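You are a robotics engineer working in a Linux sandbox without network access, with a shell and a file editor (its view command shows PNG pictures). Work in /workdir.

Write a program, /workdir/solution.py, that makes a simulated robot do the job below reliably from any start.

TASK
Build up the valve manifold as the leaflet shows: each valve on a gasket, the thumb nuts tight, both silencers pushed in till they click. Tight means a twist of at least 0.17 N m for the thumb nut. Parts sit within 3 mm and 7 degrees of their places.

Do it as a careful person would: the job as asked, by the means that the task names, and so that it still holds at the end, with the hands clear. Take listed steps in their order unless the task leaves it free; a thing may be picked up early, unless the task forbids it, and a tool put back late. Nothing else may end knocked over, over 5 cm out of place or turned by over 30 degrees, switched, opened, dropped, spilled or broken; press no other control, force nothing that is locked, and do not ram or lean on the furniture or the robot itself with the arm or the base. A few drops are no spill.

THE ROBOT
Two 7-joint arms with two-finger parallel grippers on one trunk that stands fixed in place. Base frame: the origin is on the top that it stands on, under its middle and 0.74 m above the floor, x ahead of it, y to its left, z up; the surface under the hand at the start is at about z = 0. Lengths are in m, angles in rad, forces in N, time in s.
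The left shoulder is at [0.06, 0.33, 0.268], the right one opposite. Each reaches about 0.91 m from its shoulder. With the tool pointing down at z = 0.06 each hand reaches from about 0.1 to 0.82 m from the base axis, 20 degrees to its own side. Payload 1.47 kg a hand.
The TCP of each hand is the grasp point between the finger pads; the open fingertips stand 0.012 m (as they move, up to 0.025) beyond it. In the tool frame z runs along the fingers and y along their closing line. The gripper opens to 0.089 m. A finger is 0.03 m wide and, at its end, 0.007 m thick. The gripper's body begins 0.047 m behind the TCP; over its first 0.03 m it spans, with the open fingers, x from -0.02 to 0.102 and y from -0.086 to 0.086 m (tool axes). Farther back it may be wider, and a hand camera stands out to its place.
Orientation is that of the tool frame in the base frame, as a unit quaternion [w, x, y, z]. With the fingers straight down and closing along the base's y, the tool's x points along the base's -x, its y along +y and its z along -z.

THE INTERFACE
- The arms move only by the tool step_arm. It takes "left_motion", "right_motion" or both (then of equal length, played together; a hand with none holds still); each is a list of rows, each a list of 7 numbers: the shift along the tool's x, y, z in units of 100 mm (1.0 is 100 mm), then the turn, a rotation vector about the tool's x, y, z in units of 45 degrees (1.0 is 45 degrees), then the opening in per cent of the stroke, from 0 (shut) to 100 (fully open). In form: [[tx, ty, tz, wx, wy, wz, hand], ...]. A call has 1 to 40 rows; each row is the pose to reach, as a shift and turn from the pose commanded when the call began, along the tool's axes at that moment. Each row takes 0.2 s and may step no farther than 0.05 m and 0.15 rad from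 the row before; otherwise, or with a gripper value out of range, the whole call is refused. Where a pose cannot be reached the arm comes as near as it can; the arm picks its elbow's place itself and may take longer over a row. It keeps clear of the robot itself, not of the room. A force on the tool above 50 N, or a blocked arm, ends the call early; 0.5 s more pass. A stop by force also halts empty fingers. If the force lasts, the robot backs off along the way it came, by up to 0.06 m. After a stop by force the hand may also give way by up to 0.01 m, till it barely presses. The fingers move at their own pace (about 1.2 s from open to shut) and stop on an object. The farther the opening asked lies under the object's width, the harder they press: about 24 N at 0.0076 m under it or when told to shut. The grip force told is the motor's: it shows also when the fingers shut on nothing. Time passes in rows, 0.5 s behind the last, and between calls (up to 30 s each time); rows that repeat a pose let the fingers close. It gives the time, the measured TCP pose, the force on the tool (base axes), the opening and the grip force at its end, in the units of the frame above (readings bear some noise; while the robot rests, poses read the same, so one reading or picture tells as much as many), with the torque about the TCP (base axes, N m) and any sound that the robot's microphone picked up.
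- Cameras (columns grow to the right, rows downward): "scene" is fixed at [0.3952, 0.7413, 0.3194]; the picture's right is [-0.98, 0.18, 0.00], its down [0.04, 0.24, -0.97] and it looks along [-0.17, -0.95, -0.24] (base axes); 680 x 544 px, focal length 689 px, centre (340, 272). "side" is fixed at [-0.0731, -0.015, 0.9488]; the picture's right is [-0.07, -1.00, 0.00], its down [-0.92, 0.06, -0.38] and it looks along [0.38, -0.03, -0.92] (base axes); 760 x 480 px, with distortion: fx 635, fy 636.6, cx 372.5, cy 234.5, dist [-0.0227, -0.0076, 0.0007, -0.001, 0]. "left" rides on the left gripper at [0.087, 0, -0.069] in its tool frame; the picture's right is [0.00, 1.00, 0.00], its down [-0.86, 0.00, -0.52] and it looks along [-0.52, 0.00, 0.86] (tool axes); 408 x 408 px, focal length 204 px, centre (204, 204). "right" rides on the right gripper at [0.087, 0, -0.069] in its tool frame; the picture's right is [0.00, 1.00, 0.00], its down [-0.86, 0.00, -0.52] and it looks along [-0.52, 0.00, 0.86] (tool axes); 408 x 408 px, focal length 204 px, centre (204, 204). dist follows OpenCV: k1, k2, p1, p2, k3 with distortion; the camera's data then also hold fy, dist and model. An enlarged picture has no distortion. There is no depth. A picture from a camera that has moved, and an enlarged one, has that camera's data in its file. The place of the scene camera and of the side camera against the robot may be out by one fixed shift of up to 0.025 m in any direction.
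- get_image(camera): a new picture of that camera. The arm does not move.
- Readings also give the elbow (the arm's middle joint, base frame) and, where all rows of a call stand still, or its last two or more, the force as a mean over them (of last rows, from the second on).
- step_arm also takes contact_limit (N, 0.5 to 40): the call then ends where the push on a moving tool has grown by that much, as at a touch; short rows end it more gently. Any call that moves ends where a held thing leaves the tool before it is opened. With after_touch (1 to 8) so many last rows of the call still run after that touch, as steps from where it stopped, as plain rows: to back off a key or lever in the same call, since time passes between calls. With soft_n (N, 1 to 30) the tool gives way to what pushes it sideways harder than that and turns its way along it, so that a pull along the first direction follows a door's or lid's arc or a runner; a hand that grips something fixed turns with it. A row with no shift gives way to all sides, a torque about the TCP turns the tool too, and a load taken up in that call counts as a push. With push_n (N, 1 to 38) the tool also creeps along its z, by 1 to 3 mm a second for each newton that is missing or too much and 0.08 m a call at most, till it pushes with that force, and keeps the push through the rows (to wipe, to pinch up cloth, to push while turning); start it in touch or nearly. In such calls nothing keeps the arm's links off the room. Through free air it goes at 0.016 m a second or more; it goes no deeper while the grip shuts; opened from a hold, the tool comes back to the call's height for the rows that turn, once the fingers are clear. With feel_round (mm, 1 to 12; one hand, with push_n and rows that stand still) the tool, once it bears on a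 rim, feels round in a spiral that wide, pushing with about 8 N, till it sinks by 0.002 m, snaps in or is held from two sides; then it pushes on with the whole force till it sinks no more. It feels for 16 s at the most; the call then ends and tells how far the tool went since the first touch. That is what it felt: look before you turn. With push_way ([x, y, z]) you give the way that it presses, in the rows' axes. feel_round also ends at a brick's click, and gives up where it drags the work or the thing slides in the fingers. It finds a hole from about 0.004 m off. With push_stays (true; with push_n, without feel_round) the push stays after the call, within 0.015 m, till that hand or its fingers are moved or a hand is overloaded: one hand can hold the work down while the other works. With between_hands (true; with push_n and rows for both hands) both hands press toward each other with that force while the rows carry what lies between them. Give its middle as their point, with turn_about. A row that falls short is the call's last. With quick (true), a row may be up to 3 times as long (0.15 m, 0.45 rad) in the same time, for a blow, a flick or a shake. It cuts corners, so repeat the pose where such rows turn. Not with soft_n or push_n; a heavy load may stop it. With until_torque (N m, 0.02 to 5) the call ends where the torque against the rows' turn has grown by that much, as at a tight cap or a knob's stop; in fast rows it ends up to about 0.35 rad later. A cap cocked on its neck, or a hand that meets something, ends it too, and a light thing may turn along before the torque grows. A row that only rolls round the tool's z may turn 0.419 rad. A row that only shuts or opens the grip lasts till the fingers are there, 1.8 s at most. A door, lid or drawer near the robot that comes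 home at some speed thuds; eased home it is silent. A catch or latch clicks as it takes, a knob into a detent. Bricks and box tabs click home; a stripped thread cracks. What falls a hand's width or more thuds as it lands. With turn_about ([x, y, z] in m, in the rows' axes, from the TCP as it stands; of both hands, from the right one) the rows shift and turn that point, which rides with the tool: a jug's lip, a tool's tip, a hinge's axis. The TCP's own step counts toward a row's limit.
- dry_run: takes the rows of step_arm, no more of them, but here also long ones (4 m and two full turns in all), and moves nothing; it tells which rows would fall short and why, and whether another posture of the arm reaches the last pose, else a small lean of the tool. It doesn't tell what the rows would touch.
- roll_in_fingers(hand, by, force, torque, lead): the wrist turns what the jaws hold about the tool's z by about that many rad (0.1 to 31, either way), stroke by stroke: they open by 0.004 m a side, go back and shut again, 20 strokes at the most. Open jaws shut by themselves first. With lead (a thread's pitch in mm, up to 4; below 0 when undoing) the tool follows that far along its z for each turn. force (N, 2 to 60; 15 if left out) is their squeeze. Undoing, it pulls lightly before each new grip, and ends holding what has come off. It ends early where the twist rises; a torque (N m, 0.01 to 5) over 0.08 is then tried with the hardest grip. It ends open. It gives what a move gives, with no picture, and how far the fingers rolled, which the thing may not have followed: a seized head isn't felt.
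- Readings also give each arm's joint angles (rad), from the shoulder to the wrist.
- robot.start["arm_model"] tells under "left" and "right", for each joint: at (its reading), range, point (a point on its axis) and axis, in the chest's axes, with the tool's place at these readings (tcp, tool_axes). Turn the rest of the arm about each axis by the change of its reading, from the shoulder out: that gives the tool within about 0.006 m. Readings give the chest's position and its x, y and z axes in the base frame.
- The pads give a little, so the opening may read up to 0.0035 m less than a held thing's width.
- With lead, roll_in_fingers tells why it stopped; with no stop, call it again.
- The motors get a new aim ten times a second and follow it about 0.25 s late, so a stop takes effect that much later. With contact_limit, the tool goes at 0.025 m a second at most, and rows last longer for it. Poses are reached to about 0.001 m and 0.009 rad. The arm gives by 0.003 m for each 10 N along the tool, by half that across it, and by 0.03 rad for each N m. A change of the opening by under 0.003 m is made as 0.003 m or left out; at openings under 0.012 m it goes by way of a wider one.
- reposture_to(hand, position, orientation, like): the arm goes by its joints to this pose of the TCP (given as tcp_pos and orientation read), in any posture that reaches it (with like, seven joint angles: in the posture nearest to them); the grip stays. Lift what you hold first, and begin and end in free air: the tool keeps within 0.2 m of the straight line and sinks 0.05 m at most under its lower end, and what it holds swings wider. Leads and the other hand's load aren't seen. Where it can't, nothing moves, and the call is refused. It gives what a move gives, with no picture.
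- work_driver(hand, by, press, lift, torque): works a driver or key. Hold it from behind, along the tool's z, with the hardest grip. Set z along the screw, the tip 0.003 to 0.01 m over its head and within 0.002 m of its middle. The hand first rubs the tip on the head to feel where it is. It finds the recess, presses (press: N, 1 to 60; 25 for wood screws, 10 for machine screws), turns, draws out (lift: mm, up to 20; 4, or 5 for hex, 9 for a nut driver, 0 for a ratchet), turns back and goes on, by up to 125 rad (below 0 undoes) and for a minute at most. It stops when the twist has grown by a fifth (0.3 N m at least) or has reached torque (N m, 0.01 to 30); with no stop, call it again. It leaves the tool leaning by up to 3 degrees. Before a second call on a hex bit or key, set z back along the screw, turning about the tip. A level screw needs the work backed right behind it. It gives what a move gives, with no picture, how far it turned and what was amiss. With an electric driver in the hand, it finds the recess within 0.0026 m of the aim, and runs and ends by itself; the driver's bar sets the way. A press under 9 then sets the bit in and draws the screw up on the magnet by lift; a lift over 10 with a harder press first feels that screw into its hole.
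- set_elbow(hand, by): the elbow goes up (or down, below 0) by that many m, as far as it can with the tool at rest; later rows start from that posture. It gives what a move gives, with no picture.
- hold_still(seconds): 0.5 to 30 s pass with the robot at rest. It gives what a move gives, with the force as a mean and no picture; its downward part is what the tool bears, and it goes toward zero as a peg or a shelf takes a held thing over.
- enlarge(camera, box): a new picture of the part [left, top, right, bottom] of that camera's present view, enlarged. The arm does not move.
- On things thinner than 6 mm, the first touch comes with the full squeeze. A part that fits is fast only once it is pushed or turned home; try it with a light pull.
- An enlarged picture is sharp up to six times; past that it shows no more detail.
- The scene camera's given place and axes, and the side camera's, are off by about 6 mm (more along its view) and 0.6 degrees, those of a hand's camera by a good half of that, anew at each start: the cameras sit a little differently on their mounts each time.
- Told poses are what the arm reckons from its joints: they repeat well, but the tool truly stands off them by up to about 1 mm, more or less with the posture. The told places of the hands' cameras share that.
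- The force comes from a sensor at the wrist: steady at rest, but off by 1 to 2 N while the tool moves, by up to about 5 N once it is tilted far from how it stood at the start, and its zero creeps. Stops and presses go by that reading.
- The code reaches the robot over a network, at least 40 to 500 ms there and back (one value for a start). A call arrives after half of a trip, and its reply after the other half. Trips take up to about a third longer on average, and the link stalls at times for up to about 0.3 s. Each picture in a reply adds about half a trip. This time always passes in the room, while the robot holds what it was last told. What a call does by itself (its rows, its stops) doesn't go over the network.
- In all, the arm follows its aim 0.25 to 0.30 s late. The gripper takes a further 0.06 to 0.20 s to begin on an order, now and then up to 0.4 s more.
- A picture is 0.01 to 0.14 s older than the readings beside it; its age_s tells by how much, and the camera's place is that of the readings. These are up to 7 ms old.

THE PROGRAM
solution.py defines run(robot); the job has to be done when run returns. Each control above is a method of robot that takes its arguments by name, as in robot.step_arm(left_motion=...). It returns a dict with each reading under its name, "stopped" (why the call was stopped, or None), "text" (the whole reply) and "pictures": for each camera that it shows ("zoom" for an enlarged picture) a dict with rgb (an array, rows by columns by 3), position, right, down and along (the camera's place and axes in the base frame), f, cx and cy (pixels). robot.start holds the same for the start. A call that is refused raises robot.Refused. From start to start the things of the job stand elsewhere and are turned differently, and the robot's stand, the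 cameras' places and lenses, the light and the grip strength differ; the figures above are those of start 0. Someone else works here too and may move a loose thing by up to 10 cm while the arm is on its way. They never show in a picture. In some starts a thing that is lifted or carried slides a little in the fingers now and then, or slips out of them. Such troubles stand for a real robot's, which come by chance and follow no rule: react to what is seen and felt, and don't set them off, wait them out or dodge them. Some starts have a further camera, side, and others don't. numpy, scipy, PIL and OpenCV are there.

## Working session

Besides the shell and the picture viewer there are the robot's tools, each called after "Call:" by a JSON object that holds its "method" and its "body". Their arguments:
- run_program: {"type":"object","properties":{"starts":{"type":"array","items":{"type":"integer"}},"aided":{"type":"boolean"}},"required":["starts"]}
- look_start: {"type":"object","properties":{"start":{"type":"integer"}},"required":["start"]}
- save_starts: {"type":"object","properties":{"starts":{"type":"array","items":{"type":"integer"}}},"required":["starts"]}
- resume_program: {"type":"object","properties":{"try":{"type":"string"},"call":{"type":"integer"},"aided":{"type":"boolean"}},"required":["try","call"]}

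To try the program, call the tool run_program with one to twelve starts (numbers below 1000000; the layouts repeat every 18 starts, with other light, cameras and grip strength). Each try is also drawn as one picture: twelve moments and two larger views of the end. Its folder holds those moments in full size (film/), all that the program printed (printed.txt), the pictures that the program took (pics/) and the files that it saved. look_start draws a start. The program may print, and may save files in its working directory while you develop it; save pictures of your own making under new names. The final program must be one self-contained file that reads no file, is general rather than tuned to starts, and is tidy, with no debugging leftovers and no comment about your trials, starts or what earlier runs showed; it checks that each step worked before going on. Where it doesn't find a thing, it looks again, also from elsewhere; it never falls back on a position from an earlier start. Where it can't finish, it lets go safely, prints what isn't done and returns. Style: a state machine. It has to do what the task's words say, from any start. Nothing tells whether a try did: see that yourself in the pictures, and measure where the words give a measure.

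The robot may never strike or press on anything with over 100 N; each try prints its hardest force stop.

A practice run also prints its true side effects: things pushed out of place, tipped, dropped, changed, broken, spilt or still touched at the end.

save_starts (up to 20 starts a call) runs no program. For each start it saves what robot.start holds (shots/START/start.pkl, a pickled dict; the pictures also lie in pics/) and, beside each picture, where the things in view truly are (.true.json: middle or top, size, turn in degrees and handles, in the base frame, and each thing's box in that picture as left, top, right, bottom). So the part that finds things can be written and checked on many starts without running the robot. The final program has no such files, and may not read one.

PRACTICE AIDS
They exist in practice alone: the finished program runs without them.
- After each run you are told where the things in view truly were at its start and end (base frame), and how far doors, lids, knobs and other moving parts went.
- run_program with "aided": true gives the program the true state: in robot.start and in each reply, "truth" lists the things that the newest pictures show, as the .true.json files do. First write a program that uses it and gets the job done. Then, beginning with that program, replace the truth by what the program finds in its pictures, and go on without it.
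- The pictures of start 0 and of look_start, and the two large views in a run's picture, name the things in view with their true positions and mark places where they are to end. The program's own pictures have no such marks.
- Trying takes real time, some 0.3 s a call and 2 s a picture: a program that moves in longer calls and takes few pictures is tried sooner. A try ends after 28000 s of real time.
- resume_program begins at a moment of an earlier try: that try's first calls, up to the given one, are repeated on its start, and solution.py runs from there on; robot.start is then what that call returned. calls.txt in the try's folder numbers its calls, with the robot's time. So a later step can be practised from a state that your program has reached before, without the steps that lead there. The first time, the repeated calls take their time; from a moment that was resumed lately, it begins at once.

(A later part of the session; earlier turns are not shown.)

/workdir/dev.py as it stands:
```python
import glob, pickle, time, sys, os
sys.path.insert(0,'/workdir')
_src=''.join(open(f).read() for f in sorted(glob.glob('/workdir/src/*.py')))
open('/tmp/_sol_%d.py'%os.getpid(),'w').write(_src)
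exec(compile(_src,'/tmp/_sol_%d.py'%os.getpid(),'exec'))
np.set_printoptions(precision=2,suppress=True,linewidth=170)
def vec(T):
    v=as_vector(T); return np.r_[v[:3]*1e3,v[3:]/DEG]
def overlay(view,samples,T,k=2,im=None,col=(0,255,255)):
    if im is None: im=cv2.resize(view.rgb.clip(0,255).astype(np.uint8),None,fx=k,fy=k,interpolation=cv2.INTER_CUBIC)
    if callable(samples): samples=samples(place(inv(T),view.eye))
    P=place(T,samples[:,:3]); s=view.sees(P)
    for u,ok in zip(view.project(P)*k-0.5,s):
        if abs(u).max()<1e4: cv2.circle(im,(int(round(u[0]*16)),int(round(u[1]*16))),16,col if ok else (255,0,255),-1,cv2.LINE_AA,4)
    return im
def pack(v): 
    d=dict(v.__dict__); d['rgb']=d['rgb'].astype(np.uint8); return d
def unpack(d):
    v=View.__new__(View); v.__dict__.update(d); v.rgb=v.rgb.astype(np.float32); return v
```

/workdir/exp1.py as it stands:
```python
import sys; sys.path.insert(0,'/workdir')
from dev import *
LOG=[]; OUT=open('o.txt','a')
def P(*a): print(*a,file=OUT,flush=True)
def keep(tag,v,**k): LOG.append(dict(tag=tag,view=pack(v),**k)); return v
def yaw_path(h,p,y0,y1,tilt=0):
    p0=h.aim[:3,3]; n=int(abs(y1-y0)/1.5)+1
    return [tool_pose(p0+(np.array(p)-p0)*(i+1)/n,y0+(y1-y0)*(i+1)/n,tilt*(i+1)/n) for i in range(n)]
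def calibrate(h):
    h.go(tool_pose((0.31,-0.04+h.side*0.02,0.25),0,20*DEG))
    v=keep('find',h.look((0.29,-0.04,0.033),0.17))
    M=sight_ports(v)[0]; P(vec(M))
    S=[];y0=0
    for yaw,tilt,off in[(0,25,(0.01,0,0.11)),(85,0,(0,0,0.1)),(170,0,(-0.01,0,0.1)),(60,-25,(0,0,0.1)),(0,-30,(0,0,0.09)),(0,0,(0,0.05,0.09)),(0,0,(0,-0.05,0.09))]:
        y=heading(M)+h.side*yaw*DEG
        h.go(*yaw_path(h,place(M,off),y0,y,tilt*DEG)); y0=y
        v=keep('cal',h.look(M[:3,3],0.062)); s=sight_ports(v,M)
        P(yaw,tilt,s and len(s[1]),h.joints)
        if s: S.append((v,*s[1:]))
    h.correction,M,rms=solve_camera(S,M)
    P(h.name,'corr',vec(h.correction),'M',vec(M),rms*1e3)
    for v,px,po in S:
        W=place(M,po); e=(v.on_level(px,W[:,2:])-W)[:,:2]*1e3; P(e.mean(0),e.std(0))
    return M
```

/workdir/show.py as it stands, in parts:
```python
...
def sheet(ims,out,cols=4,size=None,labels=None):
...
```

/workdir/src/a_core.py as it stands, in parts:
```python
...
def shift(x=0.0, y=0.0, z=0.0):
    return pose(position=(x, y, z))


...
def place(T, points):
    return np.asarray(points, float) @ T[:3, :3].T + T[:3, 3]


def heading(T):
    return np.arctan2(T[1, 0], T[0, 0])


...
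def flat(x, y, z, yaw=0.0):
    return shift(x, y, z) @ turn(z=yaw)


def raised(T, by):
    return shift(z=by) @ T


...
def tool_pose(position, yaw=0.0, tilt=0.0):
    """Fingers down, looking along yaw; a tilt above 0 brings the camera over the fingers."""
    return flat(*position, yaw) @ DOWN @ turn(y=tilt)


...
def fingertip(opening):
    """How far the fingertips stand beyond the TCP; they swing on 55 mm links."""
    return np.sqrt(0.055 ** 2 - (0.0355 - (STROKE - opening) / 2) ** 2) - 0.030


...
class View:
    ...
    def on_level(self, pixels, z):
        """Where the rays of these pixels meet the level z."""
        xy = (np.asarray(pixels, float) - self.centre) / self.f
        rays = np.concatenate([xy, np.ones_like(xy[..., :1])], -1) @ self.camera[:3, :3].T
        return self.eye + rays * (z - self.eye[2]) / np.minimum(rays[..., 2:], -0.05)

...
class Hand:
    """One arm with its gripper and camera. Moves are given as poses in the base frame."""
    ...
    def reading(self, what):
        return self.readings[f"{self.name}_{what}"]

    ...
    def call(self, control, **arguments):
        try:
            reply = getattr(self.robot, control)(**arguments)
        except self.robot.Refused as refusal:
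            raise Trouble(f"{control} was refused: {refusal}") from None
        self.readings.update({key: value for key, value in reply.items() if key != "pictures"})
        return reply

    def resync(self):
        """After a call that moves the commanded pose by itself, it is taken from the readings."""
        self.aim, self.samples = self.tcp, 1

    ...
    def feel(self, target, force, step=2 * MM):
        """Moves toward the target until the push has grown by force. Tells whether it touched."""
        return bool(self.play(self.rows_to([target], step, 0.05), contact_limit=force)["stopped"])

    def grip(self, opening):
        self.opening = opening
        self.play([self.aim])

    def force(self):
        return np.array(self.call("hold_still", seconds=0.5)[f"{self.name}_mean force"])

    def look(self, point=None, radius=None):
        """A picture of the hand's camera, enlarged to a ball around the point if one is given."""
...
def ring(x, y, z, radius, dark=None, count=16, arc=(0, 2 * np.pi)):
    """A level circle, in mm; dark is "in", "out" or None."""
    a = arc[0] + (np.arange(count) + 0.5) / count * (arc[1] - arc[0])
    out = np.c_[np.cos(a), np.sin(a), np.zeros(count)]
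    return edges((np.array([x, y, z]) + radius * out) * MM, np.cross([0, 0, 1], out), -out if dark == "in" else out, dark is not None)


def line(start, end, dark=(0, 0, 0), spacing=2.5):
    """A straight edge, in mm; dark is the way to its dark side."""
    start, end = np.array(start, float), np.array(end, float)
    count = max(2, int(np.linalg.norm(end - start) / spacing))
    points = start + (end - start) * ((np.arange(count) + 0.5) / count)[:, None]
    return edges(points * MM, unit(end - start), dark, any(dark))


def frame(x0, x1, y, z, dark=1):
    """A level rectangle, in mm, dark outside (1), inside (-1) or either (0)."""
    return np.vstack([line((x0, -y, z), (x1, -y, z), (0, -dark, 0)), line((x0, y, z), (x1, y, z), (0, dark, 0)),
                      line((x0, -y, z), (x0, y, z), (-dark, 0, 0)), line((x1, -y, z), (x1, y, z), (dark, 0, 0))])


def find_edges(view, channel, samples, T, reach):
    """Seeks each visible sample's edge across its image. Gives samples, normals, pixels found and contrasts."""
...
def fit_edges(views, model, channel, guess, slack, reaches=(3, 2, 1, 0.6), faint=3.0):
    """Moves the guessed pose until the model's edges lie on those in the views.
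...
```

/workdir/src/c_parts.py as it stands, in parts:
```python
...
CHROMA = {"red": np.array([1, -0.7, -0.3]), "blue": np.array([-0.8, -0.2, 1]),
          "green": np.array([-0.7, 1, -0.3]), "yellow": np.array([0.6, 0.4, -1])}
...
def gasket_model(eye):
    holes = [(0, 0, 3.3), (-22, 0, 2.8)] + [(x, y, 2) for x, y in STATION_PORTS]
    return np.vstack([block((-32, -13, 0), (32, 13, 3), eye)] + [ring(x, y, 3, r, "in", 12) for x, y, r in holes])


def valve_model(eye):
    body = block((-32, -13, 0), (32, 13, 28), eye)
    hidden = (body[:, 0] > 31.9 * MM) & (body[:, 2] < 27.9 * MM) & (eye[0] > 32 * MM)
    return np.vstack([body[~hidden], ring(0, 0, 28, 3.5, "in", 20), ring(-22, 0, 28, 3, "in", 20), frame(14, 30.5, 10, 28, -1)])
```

View /workdir/v/a.png

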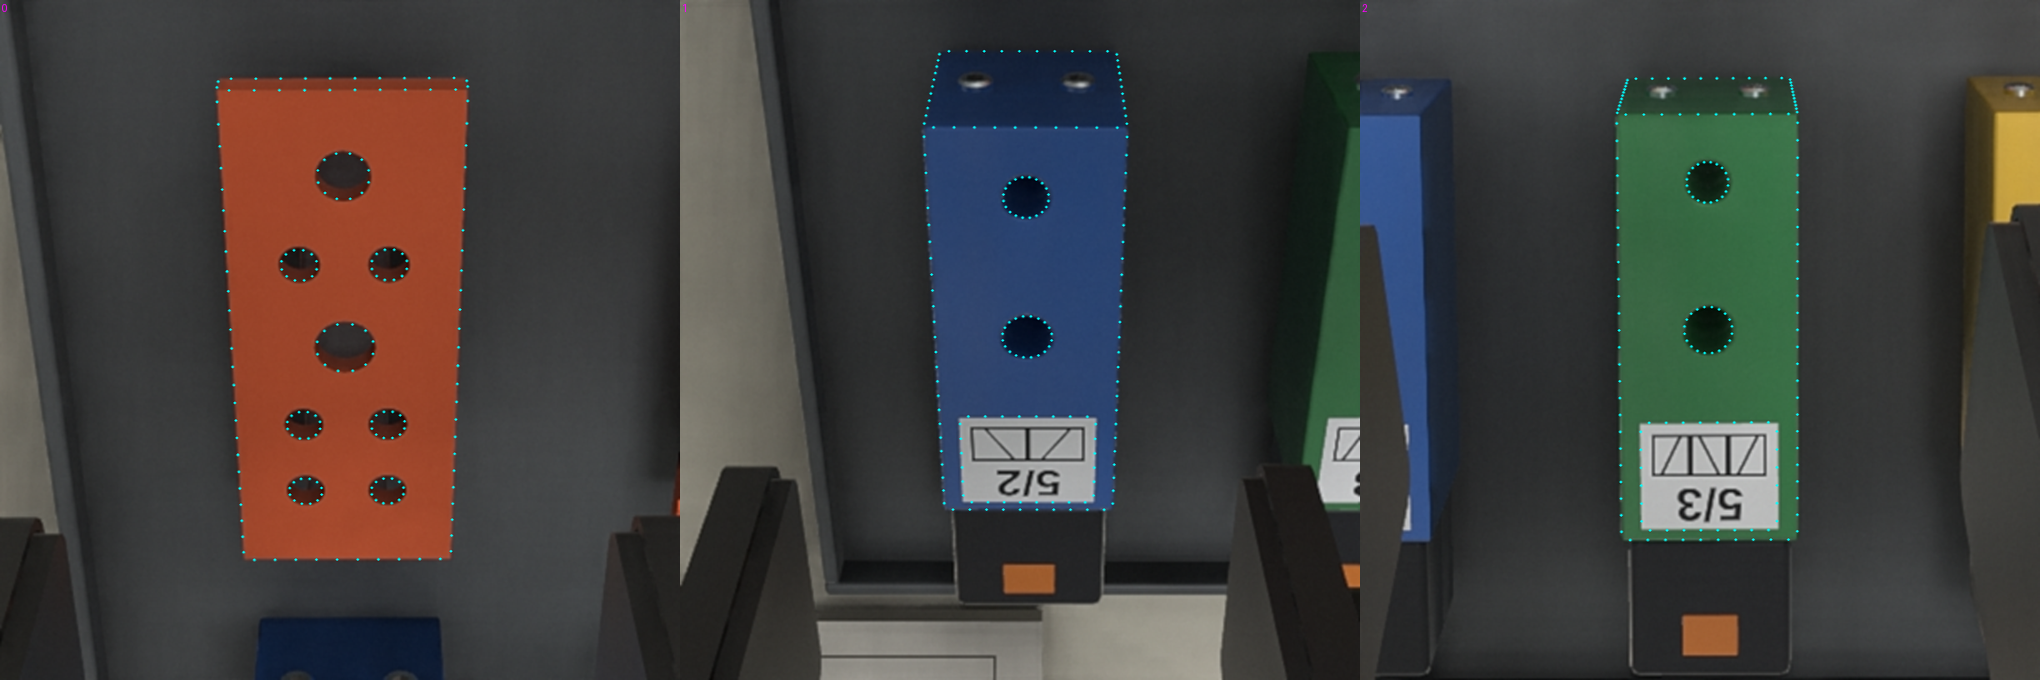

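```bash
cd /workdir; cat > t1.py <<'EOF'
from dev import *; from show import *
L=pickle.load(open('runs/007_start0/log.pkl','rb'))
V=[unpack(l['view']) for l in L[-4:]]
def meas(v,T,s,z,ch,circle):
    s,n,f,c=find_edges(v,ch,s,T,0.0008)
    Q=place(inv(T),v.on_level(f,T[2,3]+z*MM))[:,:2]*1e3
    if circle:
        a=np.linalg.lstsq(np.c_[2*Q,np.ones(len(Q))],(Q**2).sum(1),rcond=None)[0]; return np.r_[a[:2],np.sqrt(a[2]+a[:2]@a[:2])],c.min()
    return np.median(Q,0),c.min()
for ch in(CHROMA['red'],np.array([1,0,0])):
    v=V[1];T,s=fit_edges([v],gasket_model,ch,flat(.268,.168,.017),(4,4,0,0,0,5)); print(vec(T),s)
    for x,y,r in [(0, 0, 3.3), (-22, 0, 2.8)] + [(x, y, 2) for x, y in STATION_PORTS]: print(x,y,meas(v,T,ring(x,y,3,r,'in',30),3,ch,1))
    for a,b,d in[((-32,-13,3),(32,-13,3),(0,-1,0)),((-32,13,3),(32,13,3),(0,1,0)),((-32,-13,3),(-32,13,3),(-1,0,0)),((32,-13,3),(32,13,3),(1,0,0))]: print(meas(v,T,line(a,b,d),3,ch,0))
    print(meas(v,T,line((-32,-13,0),(-32,13,0),(-1,0,0)),0,ch,0))
for v,c,g in[(V[2],'blue',flat(.356,.168,.005)),(V[3],'green',flat(.356,.222,.005))]:
    ch=CHROMA[c];T,s=fit_edges([v],valve_model,ch,g,(4,4,0,0,0,5)); print(vec(T),s)
    for x,y,r in [(0, 0, 3.5), (-22, 0, 3)] : print(x,y,meas(v,T,ring(x,y,28,r,'in',30),28,ch,1))
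    for x0,x1,y,k in[(-32,32,13,1),(14,30.5,10,-1)]:
      for a,b,d in[((x0,-y,28),(x1,-y,28),(0,-k,0)),((x0,y,28),(x1,y,28),(0,k,0)),((x0,-y,28),(x0,y,28),(-k,0,0)),((x1,-y,28),(x1,y,28),(k,0,0))]: print(meas(v,T,line(a,b,d),28,ch,0))
    print(meas(v,T,line((-32,-13,0),(-32,13,0),(-1,0,0)),0,ch,0))
EOF
python3 t1.py
```

```text
[268.77 168.19  17.     0.    -0.     0.07] 0.6277777777777778
0 0 (array([0.3 , 0.05, 3.48]), np.float64(21.68505582809448))
-22 0 (array([-21.89,   0.16,   2.99]), np.float64(22.205606842041018))
-11 -5 (array([-10.8 ,  -4.94,   2.27]), np.float64(23.03000202178955))
-11 5 (array([-10.75,   5.15,   2.27]), np.float64(23.69800205230713))
11 -5 (array([11.38, -5.05,  2.25]), np.float64(23.724222373962405))
11 5 (array([11.44,  5.02,  2.26]), np.float64(24.819022369384765))
21 -5 (array([21.45, -5.11,  2.25]), np.float64(25.31369915008545))
21 5 (array([21.5 ,  4.99,  2.26]), np.float64(26.189149475097658))
(array([  0.01, -13.17]), np.float64(43.77850818634033))
(array([ 0.01, 13.26]), np.float64(44.89556198120117))
(array([-32.05,   0.  ]), np.float64(10.112642669677735))
(array([32.64, -0.01]), np.float64(49.38955430984497))
(array([-32.14,   0.  ]), np.float64(35.028311657905576))
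[268.75 168.2   17.     0.    -0.     0.11] 0.6222222222222222
0 0 (array([0.33, 0.05, 3.51]), np.float64(41.43882751464844))
-22 0 (array([-21.87,   0.17,   3.01]), np.float64(42.117061614990234))
-11 -5 (array([-10.79,  -4.94,   2.3 ]), np.float64(45.10264205932617))
-11 5 (array([-10.73,   5.15,   2.3 ]), np.float64(46.4979248046875))
11 -5 (array([11.39, -5.06,  2.27]), np.float64(45.68442916870117))
11 5 (array([11.44,  5.02,  2.28]), np.float64(48.904541015625))
21 -5 (array([21.47, -5.13,  2.28]), np.float64(50.74257278442383))
21 5 (array([21.52,  4.97,  2.29]), np.float64(52.5390739440918))
(array([  0.01, -13.17]), np.float64(55.0037841796875))
(array([ 0.01, 13.26]), np.float64(48.792022705078125))
(array([-32.02,  -0.  ]), np.float64(19.385894775390625))
(array([32.68, -0.01]), np.float64(57.18046951293945))
(array([-32.11,   0.  ]), np.float64(36.79448318481445))
[356.4  168.29   5.     0.    -0.    -0.19] 0.9705882352941176
0 0 (array([-0.12, -0.02,  3.68]), np.float64(12.018691253662109))
-22 0 (array([-22.19,  -0.01,   3.2 ]), np.float64(13.542208480834958))
(array([ -0.  , -13.03]), np.float64(24.29409484863281))
(array([ 0.  , 13.03]), np.float64(29.640891456604002))
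(array([-32.29,   0.  ]), np.float64(9.452253341674805))
(array([32.02, -0.  ]), np.float64(27.12192497253418))
(array([ 22.26, -10.2 ]), np.float64(26.755939483642578))
(array([22.26, 10.21]), np.float64(29.525421142578132))
(array([14.2, -0. ]), np.float64(28.791560363769534))
(array([30.61, -0.  ]), np.float64(29.18088150024414))
(array([-32.05,   0.  ]), np.float64(13.051466989517213))
[356.66 222.67   5.    -0.     0.    -0.12] 0.9529411764705882
0 0 (array([-0.  ,  0.04,  3.65]), np.float64(9.503585624694823))
-22 0 (array([-22.05,   0.11,   3.14]), np.float64(11.917219924926757))
(array([ -0.  , -12.96]), np.float64(17.40989112854004))
(array([-0.  , 12.99]), np.float64(23.3878454208374))
(array([-32.03,   0.  ]), np.float64(11.523697757720948))
(array([32., -0.]), np.float64(18.560040855407713))
(array([ 22.25, -10.14]), np.float64(19.248815917968745))
(array([22.25, 10.31]), np.float64(22.939760589599604))
(array([13.98,  0.  ]), np.float64(19.37275886535644))
(array([30.32,  0.  ]), np.float64(18.593418502807612))
(array([-32.05,  -0.  ]), np.float64(6.141940402984619))
```

```bash
cd /workdir; python3 - <<'EOF'
s=open('src/c_parts.py').read()
s=s.replace("holes = [(0, 0, 3.3), (-22, 0, 2.8)] + [(x, y, 2) for","holes = [(0, 0, 3.45), (-22, 0, 2.95)] + [(x, y, 2.25) for")
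s=s.replace("ring(0, 0, 28, 3.5, \"in\", 20), ring(-22, 0, 28, 3, \"in\", 20), frame(14, 30.5, 10, 28, -1)","ring(0, 0, 28, 3.65, \"in\", 20), ring(-22, 0, 28, 3.15, \"in\", 20), frame(14.1, 30.4, 10.2, 28, -1)")
open('src/c_parts.py','w').write(s)
EOF
cat >> exp1.py <<'EOF'
def F(h): return np.array(h.reading('wrist_force'))
def scene(robot,Pt,rad,tag):
    pic=robot.start['pictures']['scene'] if 'scene' in robot.start['pictures'] else SC
    d=np.array(Pt)-pic['position']; z=d@pic['along']
    u=pic['cx']+pic['f']*(d@pic['right'])/z; v=pic['cy']+pic['f']*(d@pic['down'])/z; r=rad*pic['f']/z
    q=robot.enlarge(camera='scene',box=[max(0,int(u-r)),max(0,int(v-r*.8)),min(680,int(u+r)),min(544,int(v+r*.8))])
    LOG.append(dict(tag=tag,scene=q['pictures']['zoom']['rgb']))
SC=pickle.load(open('/workdir/shots/0/start.pkl','rb'))['pictures']['scene']
EOF
cat > solution.py <<'EOF'
exec(open('/workdir/exp1.py').read())
def run(robot):
    rd={k:v for k,v in robot.start.items() if k!='pictures'}
    L,R=Hand(robot,'left',rd),Hand(robot,'right',rd)
    L.correction,R.correction,ML,MR=pickle.load(open('/workdir/runs/007_start0/cal.pkl','rb'))
    def move(model,ch,T,tipz,under,st,seat):
        h=L; h.opening=0.042
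        G=shift(z=tipz+fingertip(0.026))@DOWN
        h.go(raised(h.aim,0.0),tool_pose((T[0,3],T[1,3],0.13)),raised(T@G,0.05))
        v=h.look(T[:3,3]+[0,0,.01],0.042); T,s=fit_edges([v],model,ch,T,(4,4,3,0.3,0.3,5)); keep('lie',v,T=T); P('lie',vec(T),s)
        T=flat(*T[:3,3],heading(T))
        h.go(raised(T@G,0.03)); P('down',h.feel(T@G,5,0.005),vec(inv(T@G)@h.tcp))
        h.grip(0.026-under); P('grip',h.width,h.reading('grasp_force'),F(h))
        H=inv(h.tcp)@T
        h.go(raised(h.aim,0.02),tool_pose((T[0,3],T[1,3],0.125)))
        v=h.look(place(h.tcp@H,(0,0,.01)),0.042); W,s=fit_edges([v],model,ch,h.tcp@H,(3,1,3,2,5,2)); keep('held',v,T=W); P('held',vec(inv(h.tcp@H)@W),s,h.width); H=inv(h.tcp)@W
        S=ML@shift(0,st*MM,seat)
        h.go(tool_pose((S[0,3],S[1,3],0.125)),ML@shift(0,st*MM,STUD_HEIGHT+0.006)@inv(H))
        v=h.look(place(h.tcp@H,(0,0,.01)),0.042); W,s=fit_edges([v],model,ch,h.tcp@H,(3,1,3,2,5,2)); keep('held',v,T=W); P('held2',vec(inv(h.tcp@H)@W),s,h.width); H=inv(h.tcp)@W
        P(' hold',vec(inv(DOWN)@H))
        h.go(ML@shift(0,st*MM,STUD_HEIGHT+0.003)@inv(H)); P('aim err',vec(inv(S)@h.tcp@H))
        t=h.feel(raised(S,-0.003)@inv(H),8,0.003); P('seat',t,vec(inv(S)@h.tcp@H),h.force())
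        scene(robot,S[:3,3]+[0,0,.02],0.07,'seat')
        h.grip(0.036); h.go(raised(h.aim,0.06))
        v=h.look(S[:3,3]+[0,0,.01],0.042); W,s=fit_edges([v],model,ch,S,(2,2,4,2,2,3)); keep('placed',v,T=W); P('placed',vec(inv(S)@W),s)
    try:
        for y,st,u in((.168,-50,.003),(.222,0,.005),(.276,50,.008)): move(gasket_model,CHROMA['red'],flat(.268,y,.018),-0.003,u,st,0)
        for y,st,c in((.168,50,'blue'),(.276,0,'yellow'),(.222,-50,'green')): move(valve_model,CHROMA[c],flat(.356,y,.005),0.008,0.008,st,0.003)
        L.go(tool_pose((0.3,0.1,0.2)),tool_pose((0.3,0.33,0.25)))
    finally:
        pickle.dump(LOG,open('log.pkl','wb'))
EOF
```

```text
(no output)
```

Call:
{"method": "run_program", "body": {"starts": [0], "aided": true}}

```text
start 0: the program ran to its end; ended at 123 s after 97 calls; force stops 0; side effects: none; picture: runs/008_start0/film.png
truly, at the start (base frame, m): valve gasket middle [0.268, 0.276, 0.019], turned -90.0 degrees; solenoid valve middle [0.367, 0.168, 0.019], turned -90.0 degrees; valve gasket middle [0.268, 0.222, 0.019], turned -90.0 degrees; solenoid valve middle [0.367, 0.276, 0.019], turned -90.0 degrees; valve gasket middle [0.268, 0.168, 0.019], turned -90.0 degrees; solenoid valve middle [0.367, 0.222, 0.019], turned -90.0 degrees; thumb nut middle [0.261, -0.252, 0.013], turned 91.0 degrees; thumb nut middle [0.287, -0.29, 0.013], turned -3.0 degrees; thumb nut middle [0.263, -0.36, 0.013], turned 91.0 degrees; silencer middle [0.331, -0.275, 0.033], turned 91.0 degrees; silencer middle [0.332, -0.335, 0.033], turned 91.0 degrees; leaflet middle [0.538, -0.04, 0.133], turned -90.0 degrees; valve manifold middle [0.303, -0.04, 0.038], turned -90.0 degrees; grey valve tray middle [0.323, 0.222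, 0.009], turned -90.0 degrees; yellow parts tray middle [0.297, -0.306, 0.011], turned -89.0 degrees
truly, at the end (base frame, m): valve gasket middle [0.303, 0.01, 0.035], turned -90.0 degrees; solenoid valve middle [0.313, 0.01, 0.05], turned -90.0 degrees; valve gasket middle [0.303, -0.04, 0.035], turned -90.0 degrees; solenoid valve middle [0.313, -0.04, 0.05], turned -90.0 degrees; valve gasket middle [0.303, -0.09, 0.035], turned -90.0 degrees; solenoid valve middle [0.313, -0.09, 0.05], turned -90.0 degrees; thumb nut middle [0.261, -0.252, 0.013], turned 91.0 degrees; thumb nut middle [0.287, -0.29, 0.013], turned -3.0 degrees; thumb nut middle [0.263, -0.36, 0.013], turned 91.0 degrees; silencer middle [0.331, -0.275, 0.033], turned 91.0 degrees; silencer middle [0.332, -0.335, 0.033], turned 91.0 degrees; orange t-shirt middle [0.302, 0.491, 0.04], its own corners (two of the hem, then the upper outer ends) [[0.346, 0.432, 0.006], [0.298, 0.468, 0.005], [0.308, 0.59, 0.005], [0.385, 0.452, 0.005]], the middle of its top edge [0.295, 0.516, 0.061], 17% lying open; grey valve tray middle [0.323, 0.222, 0.009], turned -90.0 degrees; shirt basket middle [0.3, 0.495, 0.025], turned -90.0 degrees; yellow parts tray middle [0.297, -0.306, 0.011], turned -89.0 degrees; leaflet middle [0.538, -0.04, 0.133], turned -90.0 degrees
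```

```bash
cd /workdir; cat runs/008*/o.txt; tail -1 runs/008*/calls.txt
```

```text
lie [267.68 168.19  18.65  -0.03   0.2   -0.18] 1.0
down False [-0.22 -0.29  0.7  -0.11  0.   -0.06]
grip 0.0259 7.4 [ 0.   0.4 -0.1]
held [-0.22  0.13 -0.21 -1.01  0.46  0.  ] 0.9271523178807947 0.0259
held2 [ 0.39  0.16 -1.09  0.07 -0.35 -0.02] 0.94 0.0259
 hold [  0.25   0.41 -22.55  -1.05   0.11  -0.08]
aim err [ 0.17  0.02 44.99 -0.03  0.11  0.06]
seat True [-0.33  0.23  2.19 -0.03  0.11  0.06] [-0.34  0.7   0.65]
placed [ 0.57 -1.35  1.65 -0.04  0.   -0.24] 0.8833333333333333
lie [267.64 222.25  18.4    0.03   0.18  -0.23] 1.0
down False [-0.56  0.15  0.15 -0.   -0.11 -0.11]
grip 0.0259 13.8 [-0.4  0.1  0.1]
held [ 0.08 -0.43  0.47  0.46  0.43 -0.18] 0.9738562091503268 0.0259
held2 [ 0.52  0.57 -1.04 -0.11 -0.31 -0.02] 0.96 0.0259
 hold [ -0.01   0.2  -22.27   0.35   0.23  -0.08]
aim err [ 0.67  0.13 44.86 -0.11 -0.23 -0.29]
seat True [ 0.37 -0.56  2.16 -0.11 -0.23 -0.17] [-0.06  0.14  0.61]
placed [ 0.16 -0.81  0.28  0.07  0.16  0.14] 0.85
lie [267.74 276.14  18.51  -0.04   0.16  -0.18] 1.0
down False [-0.26  0.16 -0.44  0.11 -0.11  0.17]
grip 0.0259 23.4 [-0.2  0.4 -0.1]
held [-0.01  0.12 -0.31 -0.61  0.24 -0.18] 0.9084967320261438 0.0259
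held2 [ 0.74 -0.05  0.11 -0.07 -0.09  0.07] 0.9536423841059603 0.0259
 hold [  0.32  -0.04 -22.5   -0.57   0.26   0.05]
aim err [ 0.27 -0.26 45.53  0.11 -0.2   0.08]
seat True [ 0.53 -0.06  2.02  0.11 -0.08  0.08] [-0.01  0.33  0.44]
placed [-0.39 -0.38  0.35 -0.    0.1  -0.3 ] 0.8777777777777778
lie [356.26 168.67   4.66   0.04  -0.17  -0.19] 1.0
down False [-0.34 -0.47 -0.09 -0.11  0.23 -0.07]
grip 0.0259 23.7 [-0.1  0.3  0.1]
held [ 1.05 -0.53  0.84  0.09 -0.45  0.08] 0.9859154929577465 0.0259
held2 [-0.18  0.05 -0.41 -0.02 -0.04 -0.13] 0.971830985915493 0.0259
 hold [  0.69  -0.07 -32.51  -0.04  -0.6   -0.13]
aim err [-0.43  0.12 42.61  0.06  0.09 -0.1 ]
seat True [ 0.37  0.03 -0.69  0.06  0.09 -0.1 ] [ 0.04  0.22 -1.13]
placed [ 0.32 -0.17 -0.92 -0.   -0.19 -0.07] 0.9588235294117647
lie [356.29 276.3    5.39  -0.    -0.2   -0.22] 1.0
down False [ 0.09 -0.5   0.74  0.23  0.23  0.01]
grip 0.0259 23.2 [-0.1  0.1  0.3]
held [ 0.69 -0.31  0.02  0.02 -0.26 -0.44] 0.9432624113475178 0.0259
held2 [ 0.07 -0.15 -0.45  0.06 -0.07  0.01] 0.9859154929577465 0.0259
 hold [  0.72  -0.16 -32.63  -0.27  -0.45  -0.42]
aim err [ 0.52 -0.57 41.79  0.19 -0.11  0.07]
seat True [ 0.63 -0.56 -0.51  0.19 -0.11  0.07] [ 0.6   0.38 -0.1 ]
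placed [ 0.69 -0.31 -1.03  0.01 -0.47  0.16] 0.8941176470588236
lie [355.97 222.45   4.79   0.03  -0.13  -0.13] 1.0
down False [-0.33  0.05  0.25  0.    0.11 -0.25]
grip 0.0259 23.6 [-0.1  0.2  0. ]
held [ 1.56 -0.13  0.48  0.02 -0.37 -0.49] 0.8873239436619719 0.0259
held2 [-0.06  0.03  0.2  -0.08 -0.15  0.01] 0.9366197183098591 0.0259
 hold [  1.17  -0.05 -32.02  -0.06  -0.53  -0.15]
aim err [-0.83 -0.06 41.7   0.04  0.05 -0.01]
seat False [ 0.93 -0.31 -0.29 -0.07 -0.41  0.1 ] [1.7  1.96 3.99]
placed [ 0.56 -0.6  -0.85 -0.05 -0.39  0.15] 0.9529411764705882
97 123.2 s step_arm
```

```bash
cd /workdir; cat > t1.py <<'EOF'
from dev import *; from show import *
L=pickle.load(open('runs/008_start0/log.pkl','rb'))
ims=[]
for i in (1,2,4,16,17,19):
    l=L[i]; ims.append(overlay(unpack(l['view']),gasket_model if i<15 else valve_model,l['T']))
ims+=[L[13]['scene'],L[28]['scene']]
sheet(ims,'v/a.png',4,size=500)
EOF
python3 t1.py
```

```text
(no output)
```

View /workdir/v/a.png

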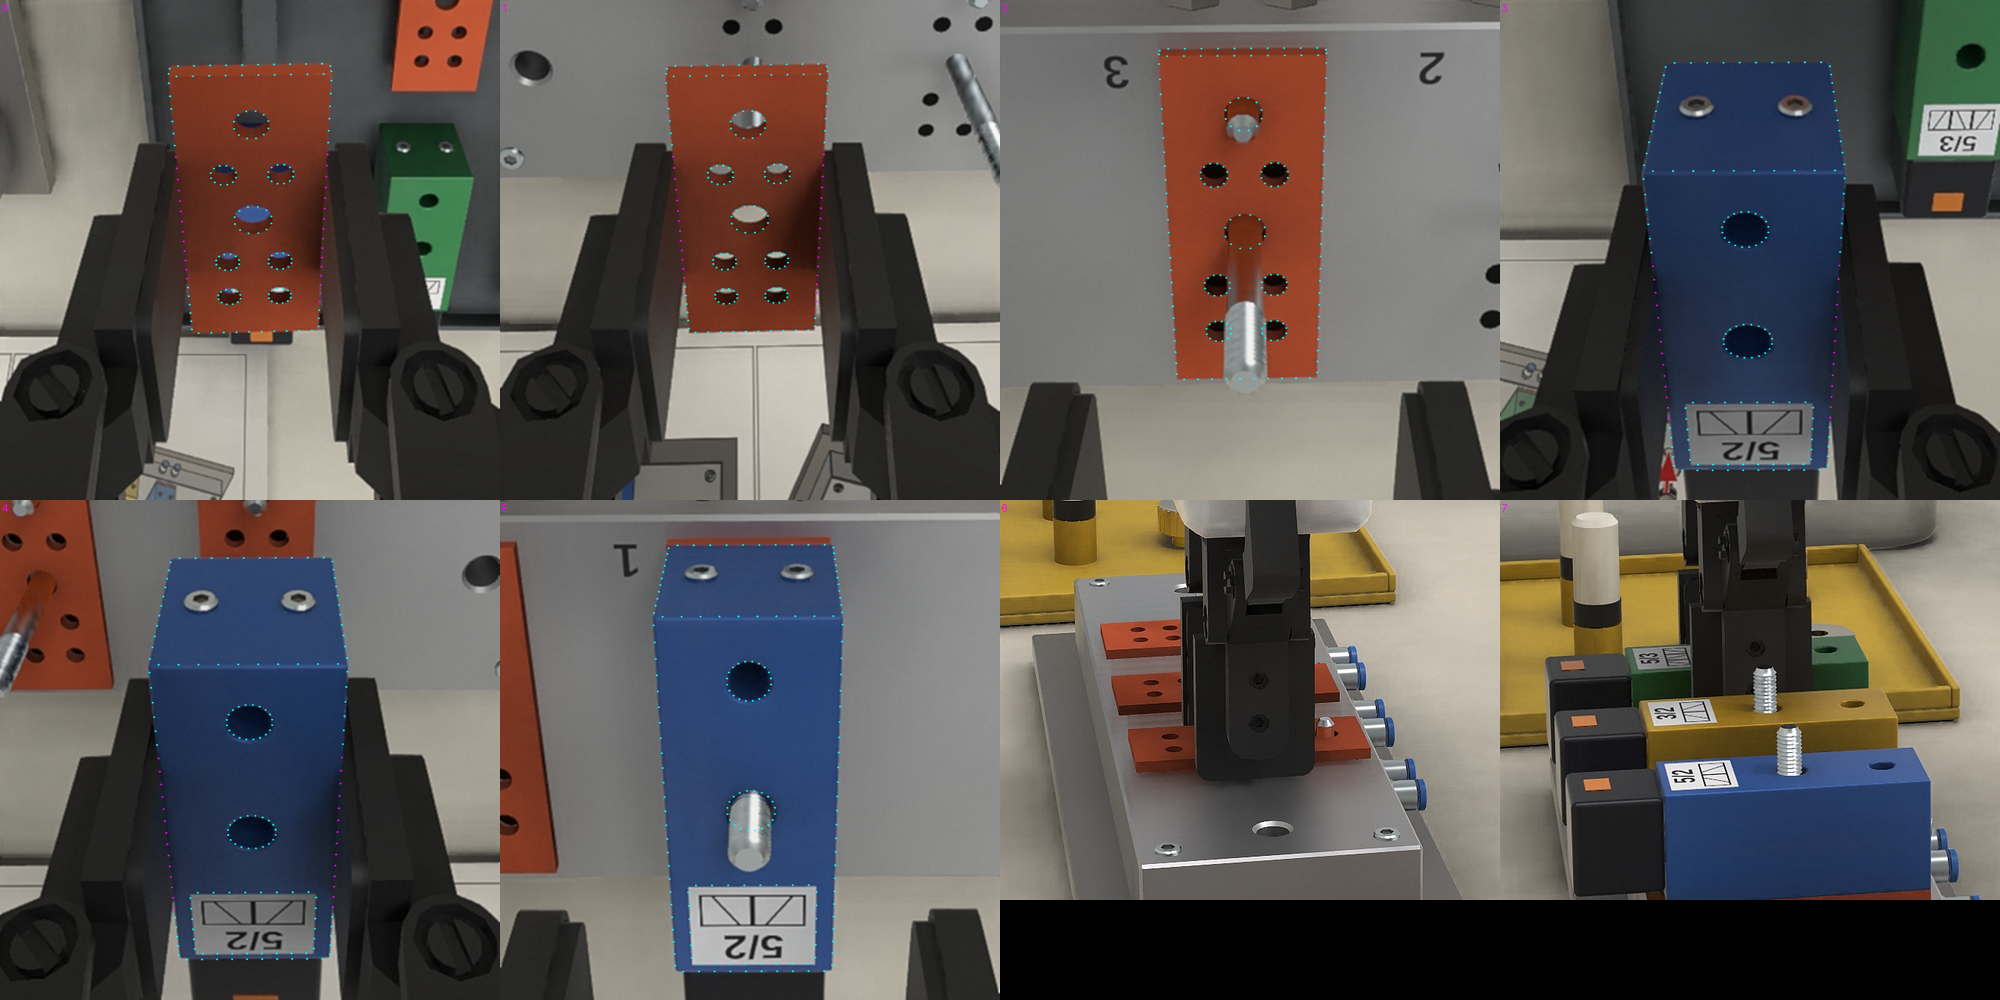

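```bash
cd /workdir; cat >> src/c_parts.py <<'EOF'


def nut_model(eye):
    return np.vstack([ring(0, 0, 16, 3.4, None, 24), ring(0, 0, 16, 11.2, None, 40)])
EOF
cat > solution.py <<'EOF'
exec(open('/workdir/exp1.py').read())
def run(robot):
    rd={k:v for k,v in robot.start.items() if k!='pictures'}
    L,R=Hand(robot,'left',rd),Hand(robot,'right',rd)
    L.correction,R.correction,ML,MR=pickle.load(open('/workdir/runs/007_start0/cal.pkl','rb'))
    MR=shift(0.0002,0,-0.001)@MR
    h=R
    def nut(T,st):
        h.opening=0.042
        G=shift(z=0.004+fingertip(0.024))@DOWN
        h.go(tool_pose((*h.aim[:2,3],0.15)),tool_pose((T[0,3],T[1,3],0.13)),raised(T@G,0.04))
        v=h.look(T[:3,3]+[0,0,.012],0.02); T,s=fit_edges([v],nut_model,GREY,T,(4,4,.5,0.3,0.3,0)); keep('lie',v,T=T); P('lie',vec(T),s)
        T=flat(*T[:3,3],heading(T))
        h.go(raised(T@G,0.02)); P('down',h.feel(T@G,5,0.005),vec(inv(T@G)@h.tcp))
        h.grip(0.016); P('grip',h.width,h.reading('grasp_force'),F(h))
        H=inv(h.tcp)@T
        h.go(raised(h.aim,0.02),tool_pose((T[0,3],T[1,3],0.135)))
        S=MR@shift(0,st*MM,STUD_HEIGHT)
        h.go(tool_pose((S[0,3],S[1,3],0.135)),raised(S,0.006)@inv(H))
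        v=h.look(place(h.tcp@H,(0,0,.01)),0.02); W,s=fit_edges([v],nut_model,GREY,h.tcp@H,(3,1,.3,1,1,0)); keep('held',v,T=W); P('held2',vec(inv(h.tcp@H)@W),s,h.width); H=inv(h.tcp)@flat(*W[:3,3])
        P(' hold',vec(inv(DOWN)@H))
        h.go(raised(S,0.003)@inv(H)); P('aim err',vec(inv(S)@h.tcp@H))
        t=h.feel(raised(S,-0.01)@inv(H),5,0.001); P('seat',t,vec(inv(S)@h.tcp@H),h.force())
        scene(robot,S[:3,3]+[0,0,.0],0.04,'seat')
        return S,H
    try:
        S,H=nut(flat(.261,-.252,.005),-50)
        for i in range(8):
            r=h.call('roll_in_fingers',hand='right',by=12,force=15,torque=0.25,lead=1.0); h.resync(); h.opening=h.width
            P(r['text'].split('time_s')[0],r['text'].split('chest axes')[1][60:],r['time_s'],r['stopped'],vec(inv(S)@h.tcp@H),h.width,h.joints,F(h),h.reading('ft_torque'))
            scene(robot,S[:3,3]+[0,0,.0],0.04,'seat')
            v=h.look(S[:3,3],0.025); keep('roll',v,T=S)
            if r['stopped']: break
    finally:
        pickle.dump(LOG,open('log.pkl','wb'))
EOF
```

```text
(no output)
```

Call:
{"method": "resume_program", "body": {"try": "008_start0", "call": 97, "aided": true}}

```text
start 0: the program ran to its end; ended at 298 s after 24 calls; force stops 0; side effects: none; picture: runs/009_start0/film.png
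truly, at the start (base frame, m): valve gasket middle [0.268, 0.276, 0.019], turned -90.0 degrees; solenoid valve middle [0.367, 0.168, 0.019], turned -90.0 degrees; valve gasket middle [0.268, 0.222, 0.019], turned -90.0 degrees; solenoid valve middle [0.367, 0.276, 0.019], turned -90.0 degrees; valve gasket middle [0.268, 0.168, 0.019], turned -90.0 degrees; solenoid valve middle [0.367, 0.222, 0.019], turned -90.0 degrees; thumb nut middle [0.261, -0.252, 0.013], turned 91.0 degrees; thumb nut middle [0.287, -0.29, 0.013], turned -3.0 degrees; thumb nut middle [0.263, -0.36, 0.013], turned 91.0 degrees; silencer middle [0.331, -0.275, 0.033], turned 91.0 degrees; silencer middle [0.332, -0.335, 0.033], turned 91.0 degrees; leaflet middle [0.538, -0.04, 0.133], turned -90.0 degrees; valve manifold middle [0.303, -0.04, 0.038], turned -90.0 degrees; grey valve tray middle [0.323, 0.222, 0.009], turned -90.0 degrees; yellow parts tray middle [0.297, -0.306, 0.011], turned -89.0 degrees
truly, at the end (base frame, m): valve gasket middle [0.303, 0.01, 0.035], turned -90.0 degrees; solenoid valve middle [0.313, 0.01, 0.05], turned -90.0 degrees; valve gasket middle [0.303, -0.04, 0.035], turned -90.0 degrees; solenoid valve middle [0.313, -0.04, 0.05], turned -90.0 degrees; valve gasket middle [0.303, -0.09, 0.034], turned -90.0 degrees; solenoid valve middle [0.313, -0.09, 0.05], turned -90.0 degrees; thumb nut middle [0.303, -0.09, 0.072], turned 73.0 degrees; thumb nut middle [0.287, -0.29, 0.013], turned -3.0 degrees; thumb nut middle [0.263, -0.36, 0.013], turned 91.0 degrees; silencer middle [0.331, -0.275, 0.033], turned 91.0 degrees; silencer middle [0.332, -0.335, 0.033], turned 91.0 degrees; valve manifold middle [0.303, -0.04, 0.038], turned -90.0 degrees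; leaflet middle [0.538, -0.04, 0.133], turned -90.0 degrees; yellow parts tray middle [0.297, -0.306, 0.011], turned -89.0 degrees; orange t-shirt middle [0.302, 0.491, 0.04], its own corners (two of the hem, then the upper outer ends) [[0.346, 0.432, 0.006], [0.298, 0.468, 0.005], [0.308, 0.59, 0.005], [0.385, 0.452, 0.005]], the middle of its top edge [0.295, 0.516, 0.061], 17% lying open; grey valve tray middle [0.323, 0.222, 0.009], turned -90.0 degrees
```

```bash
cd /workdir; cat runs/009*/o.txt; tail -1 runs/009*/calls.txt; cat > t1.py <<'EOF'
from dev import *; from show import *
L=pickle.load(open(glob.glob('runs/009*/log.pkl')[0],'rb'))
ims=[]
for l in L[:12]:
    ims.append(l['scene'] if 'scene' in l else overlay(unpack(l['view']),nut_model,l['T']))
sheet(ims,'v/a.png',4,size=500)
EOF
python3 t1.py
```

```text
lie [ 262.13 -252.47    5.05    0.     -0.01    0.  ] 0.875
down False [ 0.03  0.37 -0.13 -0.23  0.   -0.  ]
grip 0.0245 23.7 [-0.2  0.3  0.2]
held2 [ 0.34  0.67  0.05 -0.33 -0.5  -0.  ] 0.828125 0.0245
 hold [  0.47   0.18 -28.99  -0.23   0.     0.  ]
aim err [ 0.22 -0.56  3.21 -0.04  0.12  0.15]
seat True [ 0.67 -0.07 -4.89 -0.04  0.    0.15] [0.   0.34 0.38]
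 s rolled: 12.008
strokes: 5 179.7 None [  -0.66   -0.57   -7.3     0.52    1.17 -147.91] 0.0374 [ 0.74 -0.21  0.04  2.69  0.02  0.65  0.2 ] [-0.2  0.4  0.3] [-0.05, -0.02, 0.0]
 s rolled: 12.008
strokes: 5 221.4 None [-0.27  1.35 -9.48  0.37 -1.19 64.06] 0.0371 [ 0.17 -0.25  0.64  2.69  0.25  0.65  2.62] [-0.2  0.4  0.2] [-0.07, -0.03, -0.01]
 s rolled: 12.008
strokes: 5 271.9 None [ -0.15   0.11 -13.18  -0.33  -1.58  96.06] 0.0371 [-0.03 -0.29  0.84  2.69  0.35  0.65  1.99] [0.  0.4 0.1] [-0.07, -0.01, -0.02]
 s rolled: 1.972
strokes: 3
stopped: the twist at the wrist rose to the torque asked for 297.9 the twist at the wrist rose to the torque asked for [ -0.51  -0.23 -14.2   -1.06  -1.16 172.92] 0.0367 [ 0.22 -0.23  0.58  2.69  0.21  0.63  0.75] [-0.2  0.5  0.3] [-0.08, -0.04, -0.02]
121 298.1 s enlarge
```

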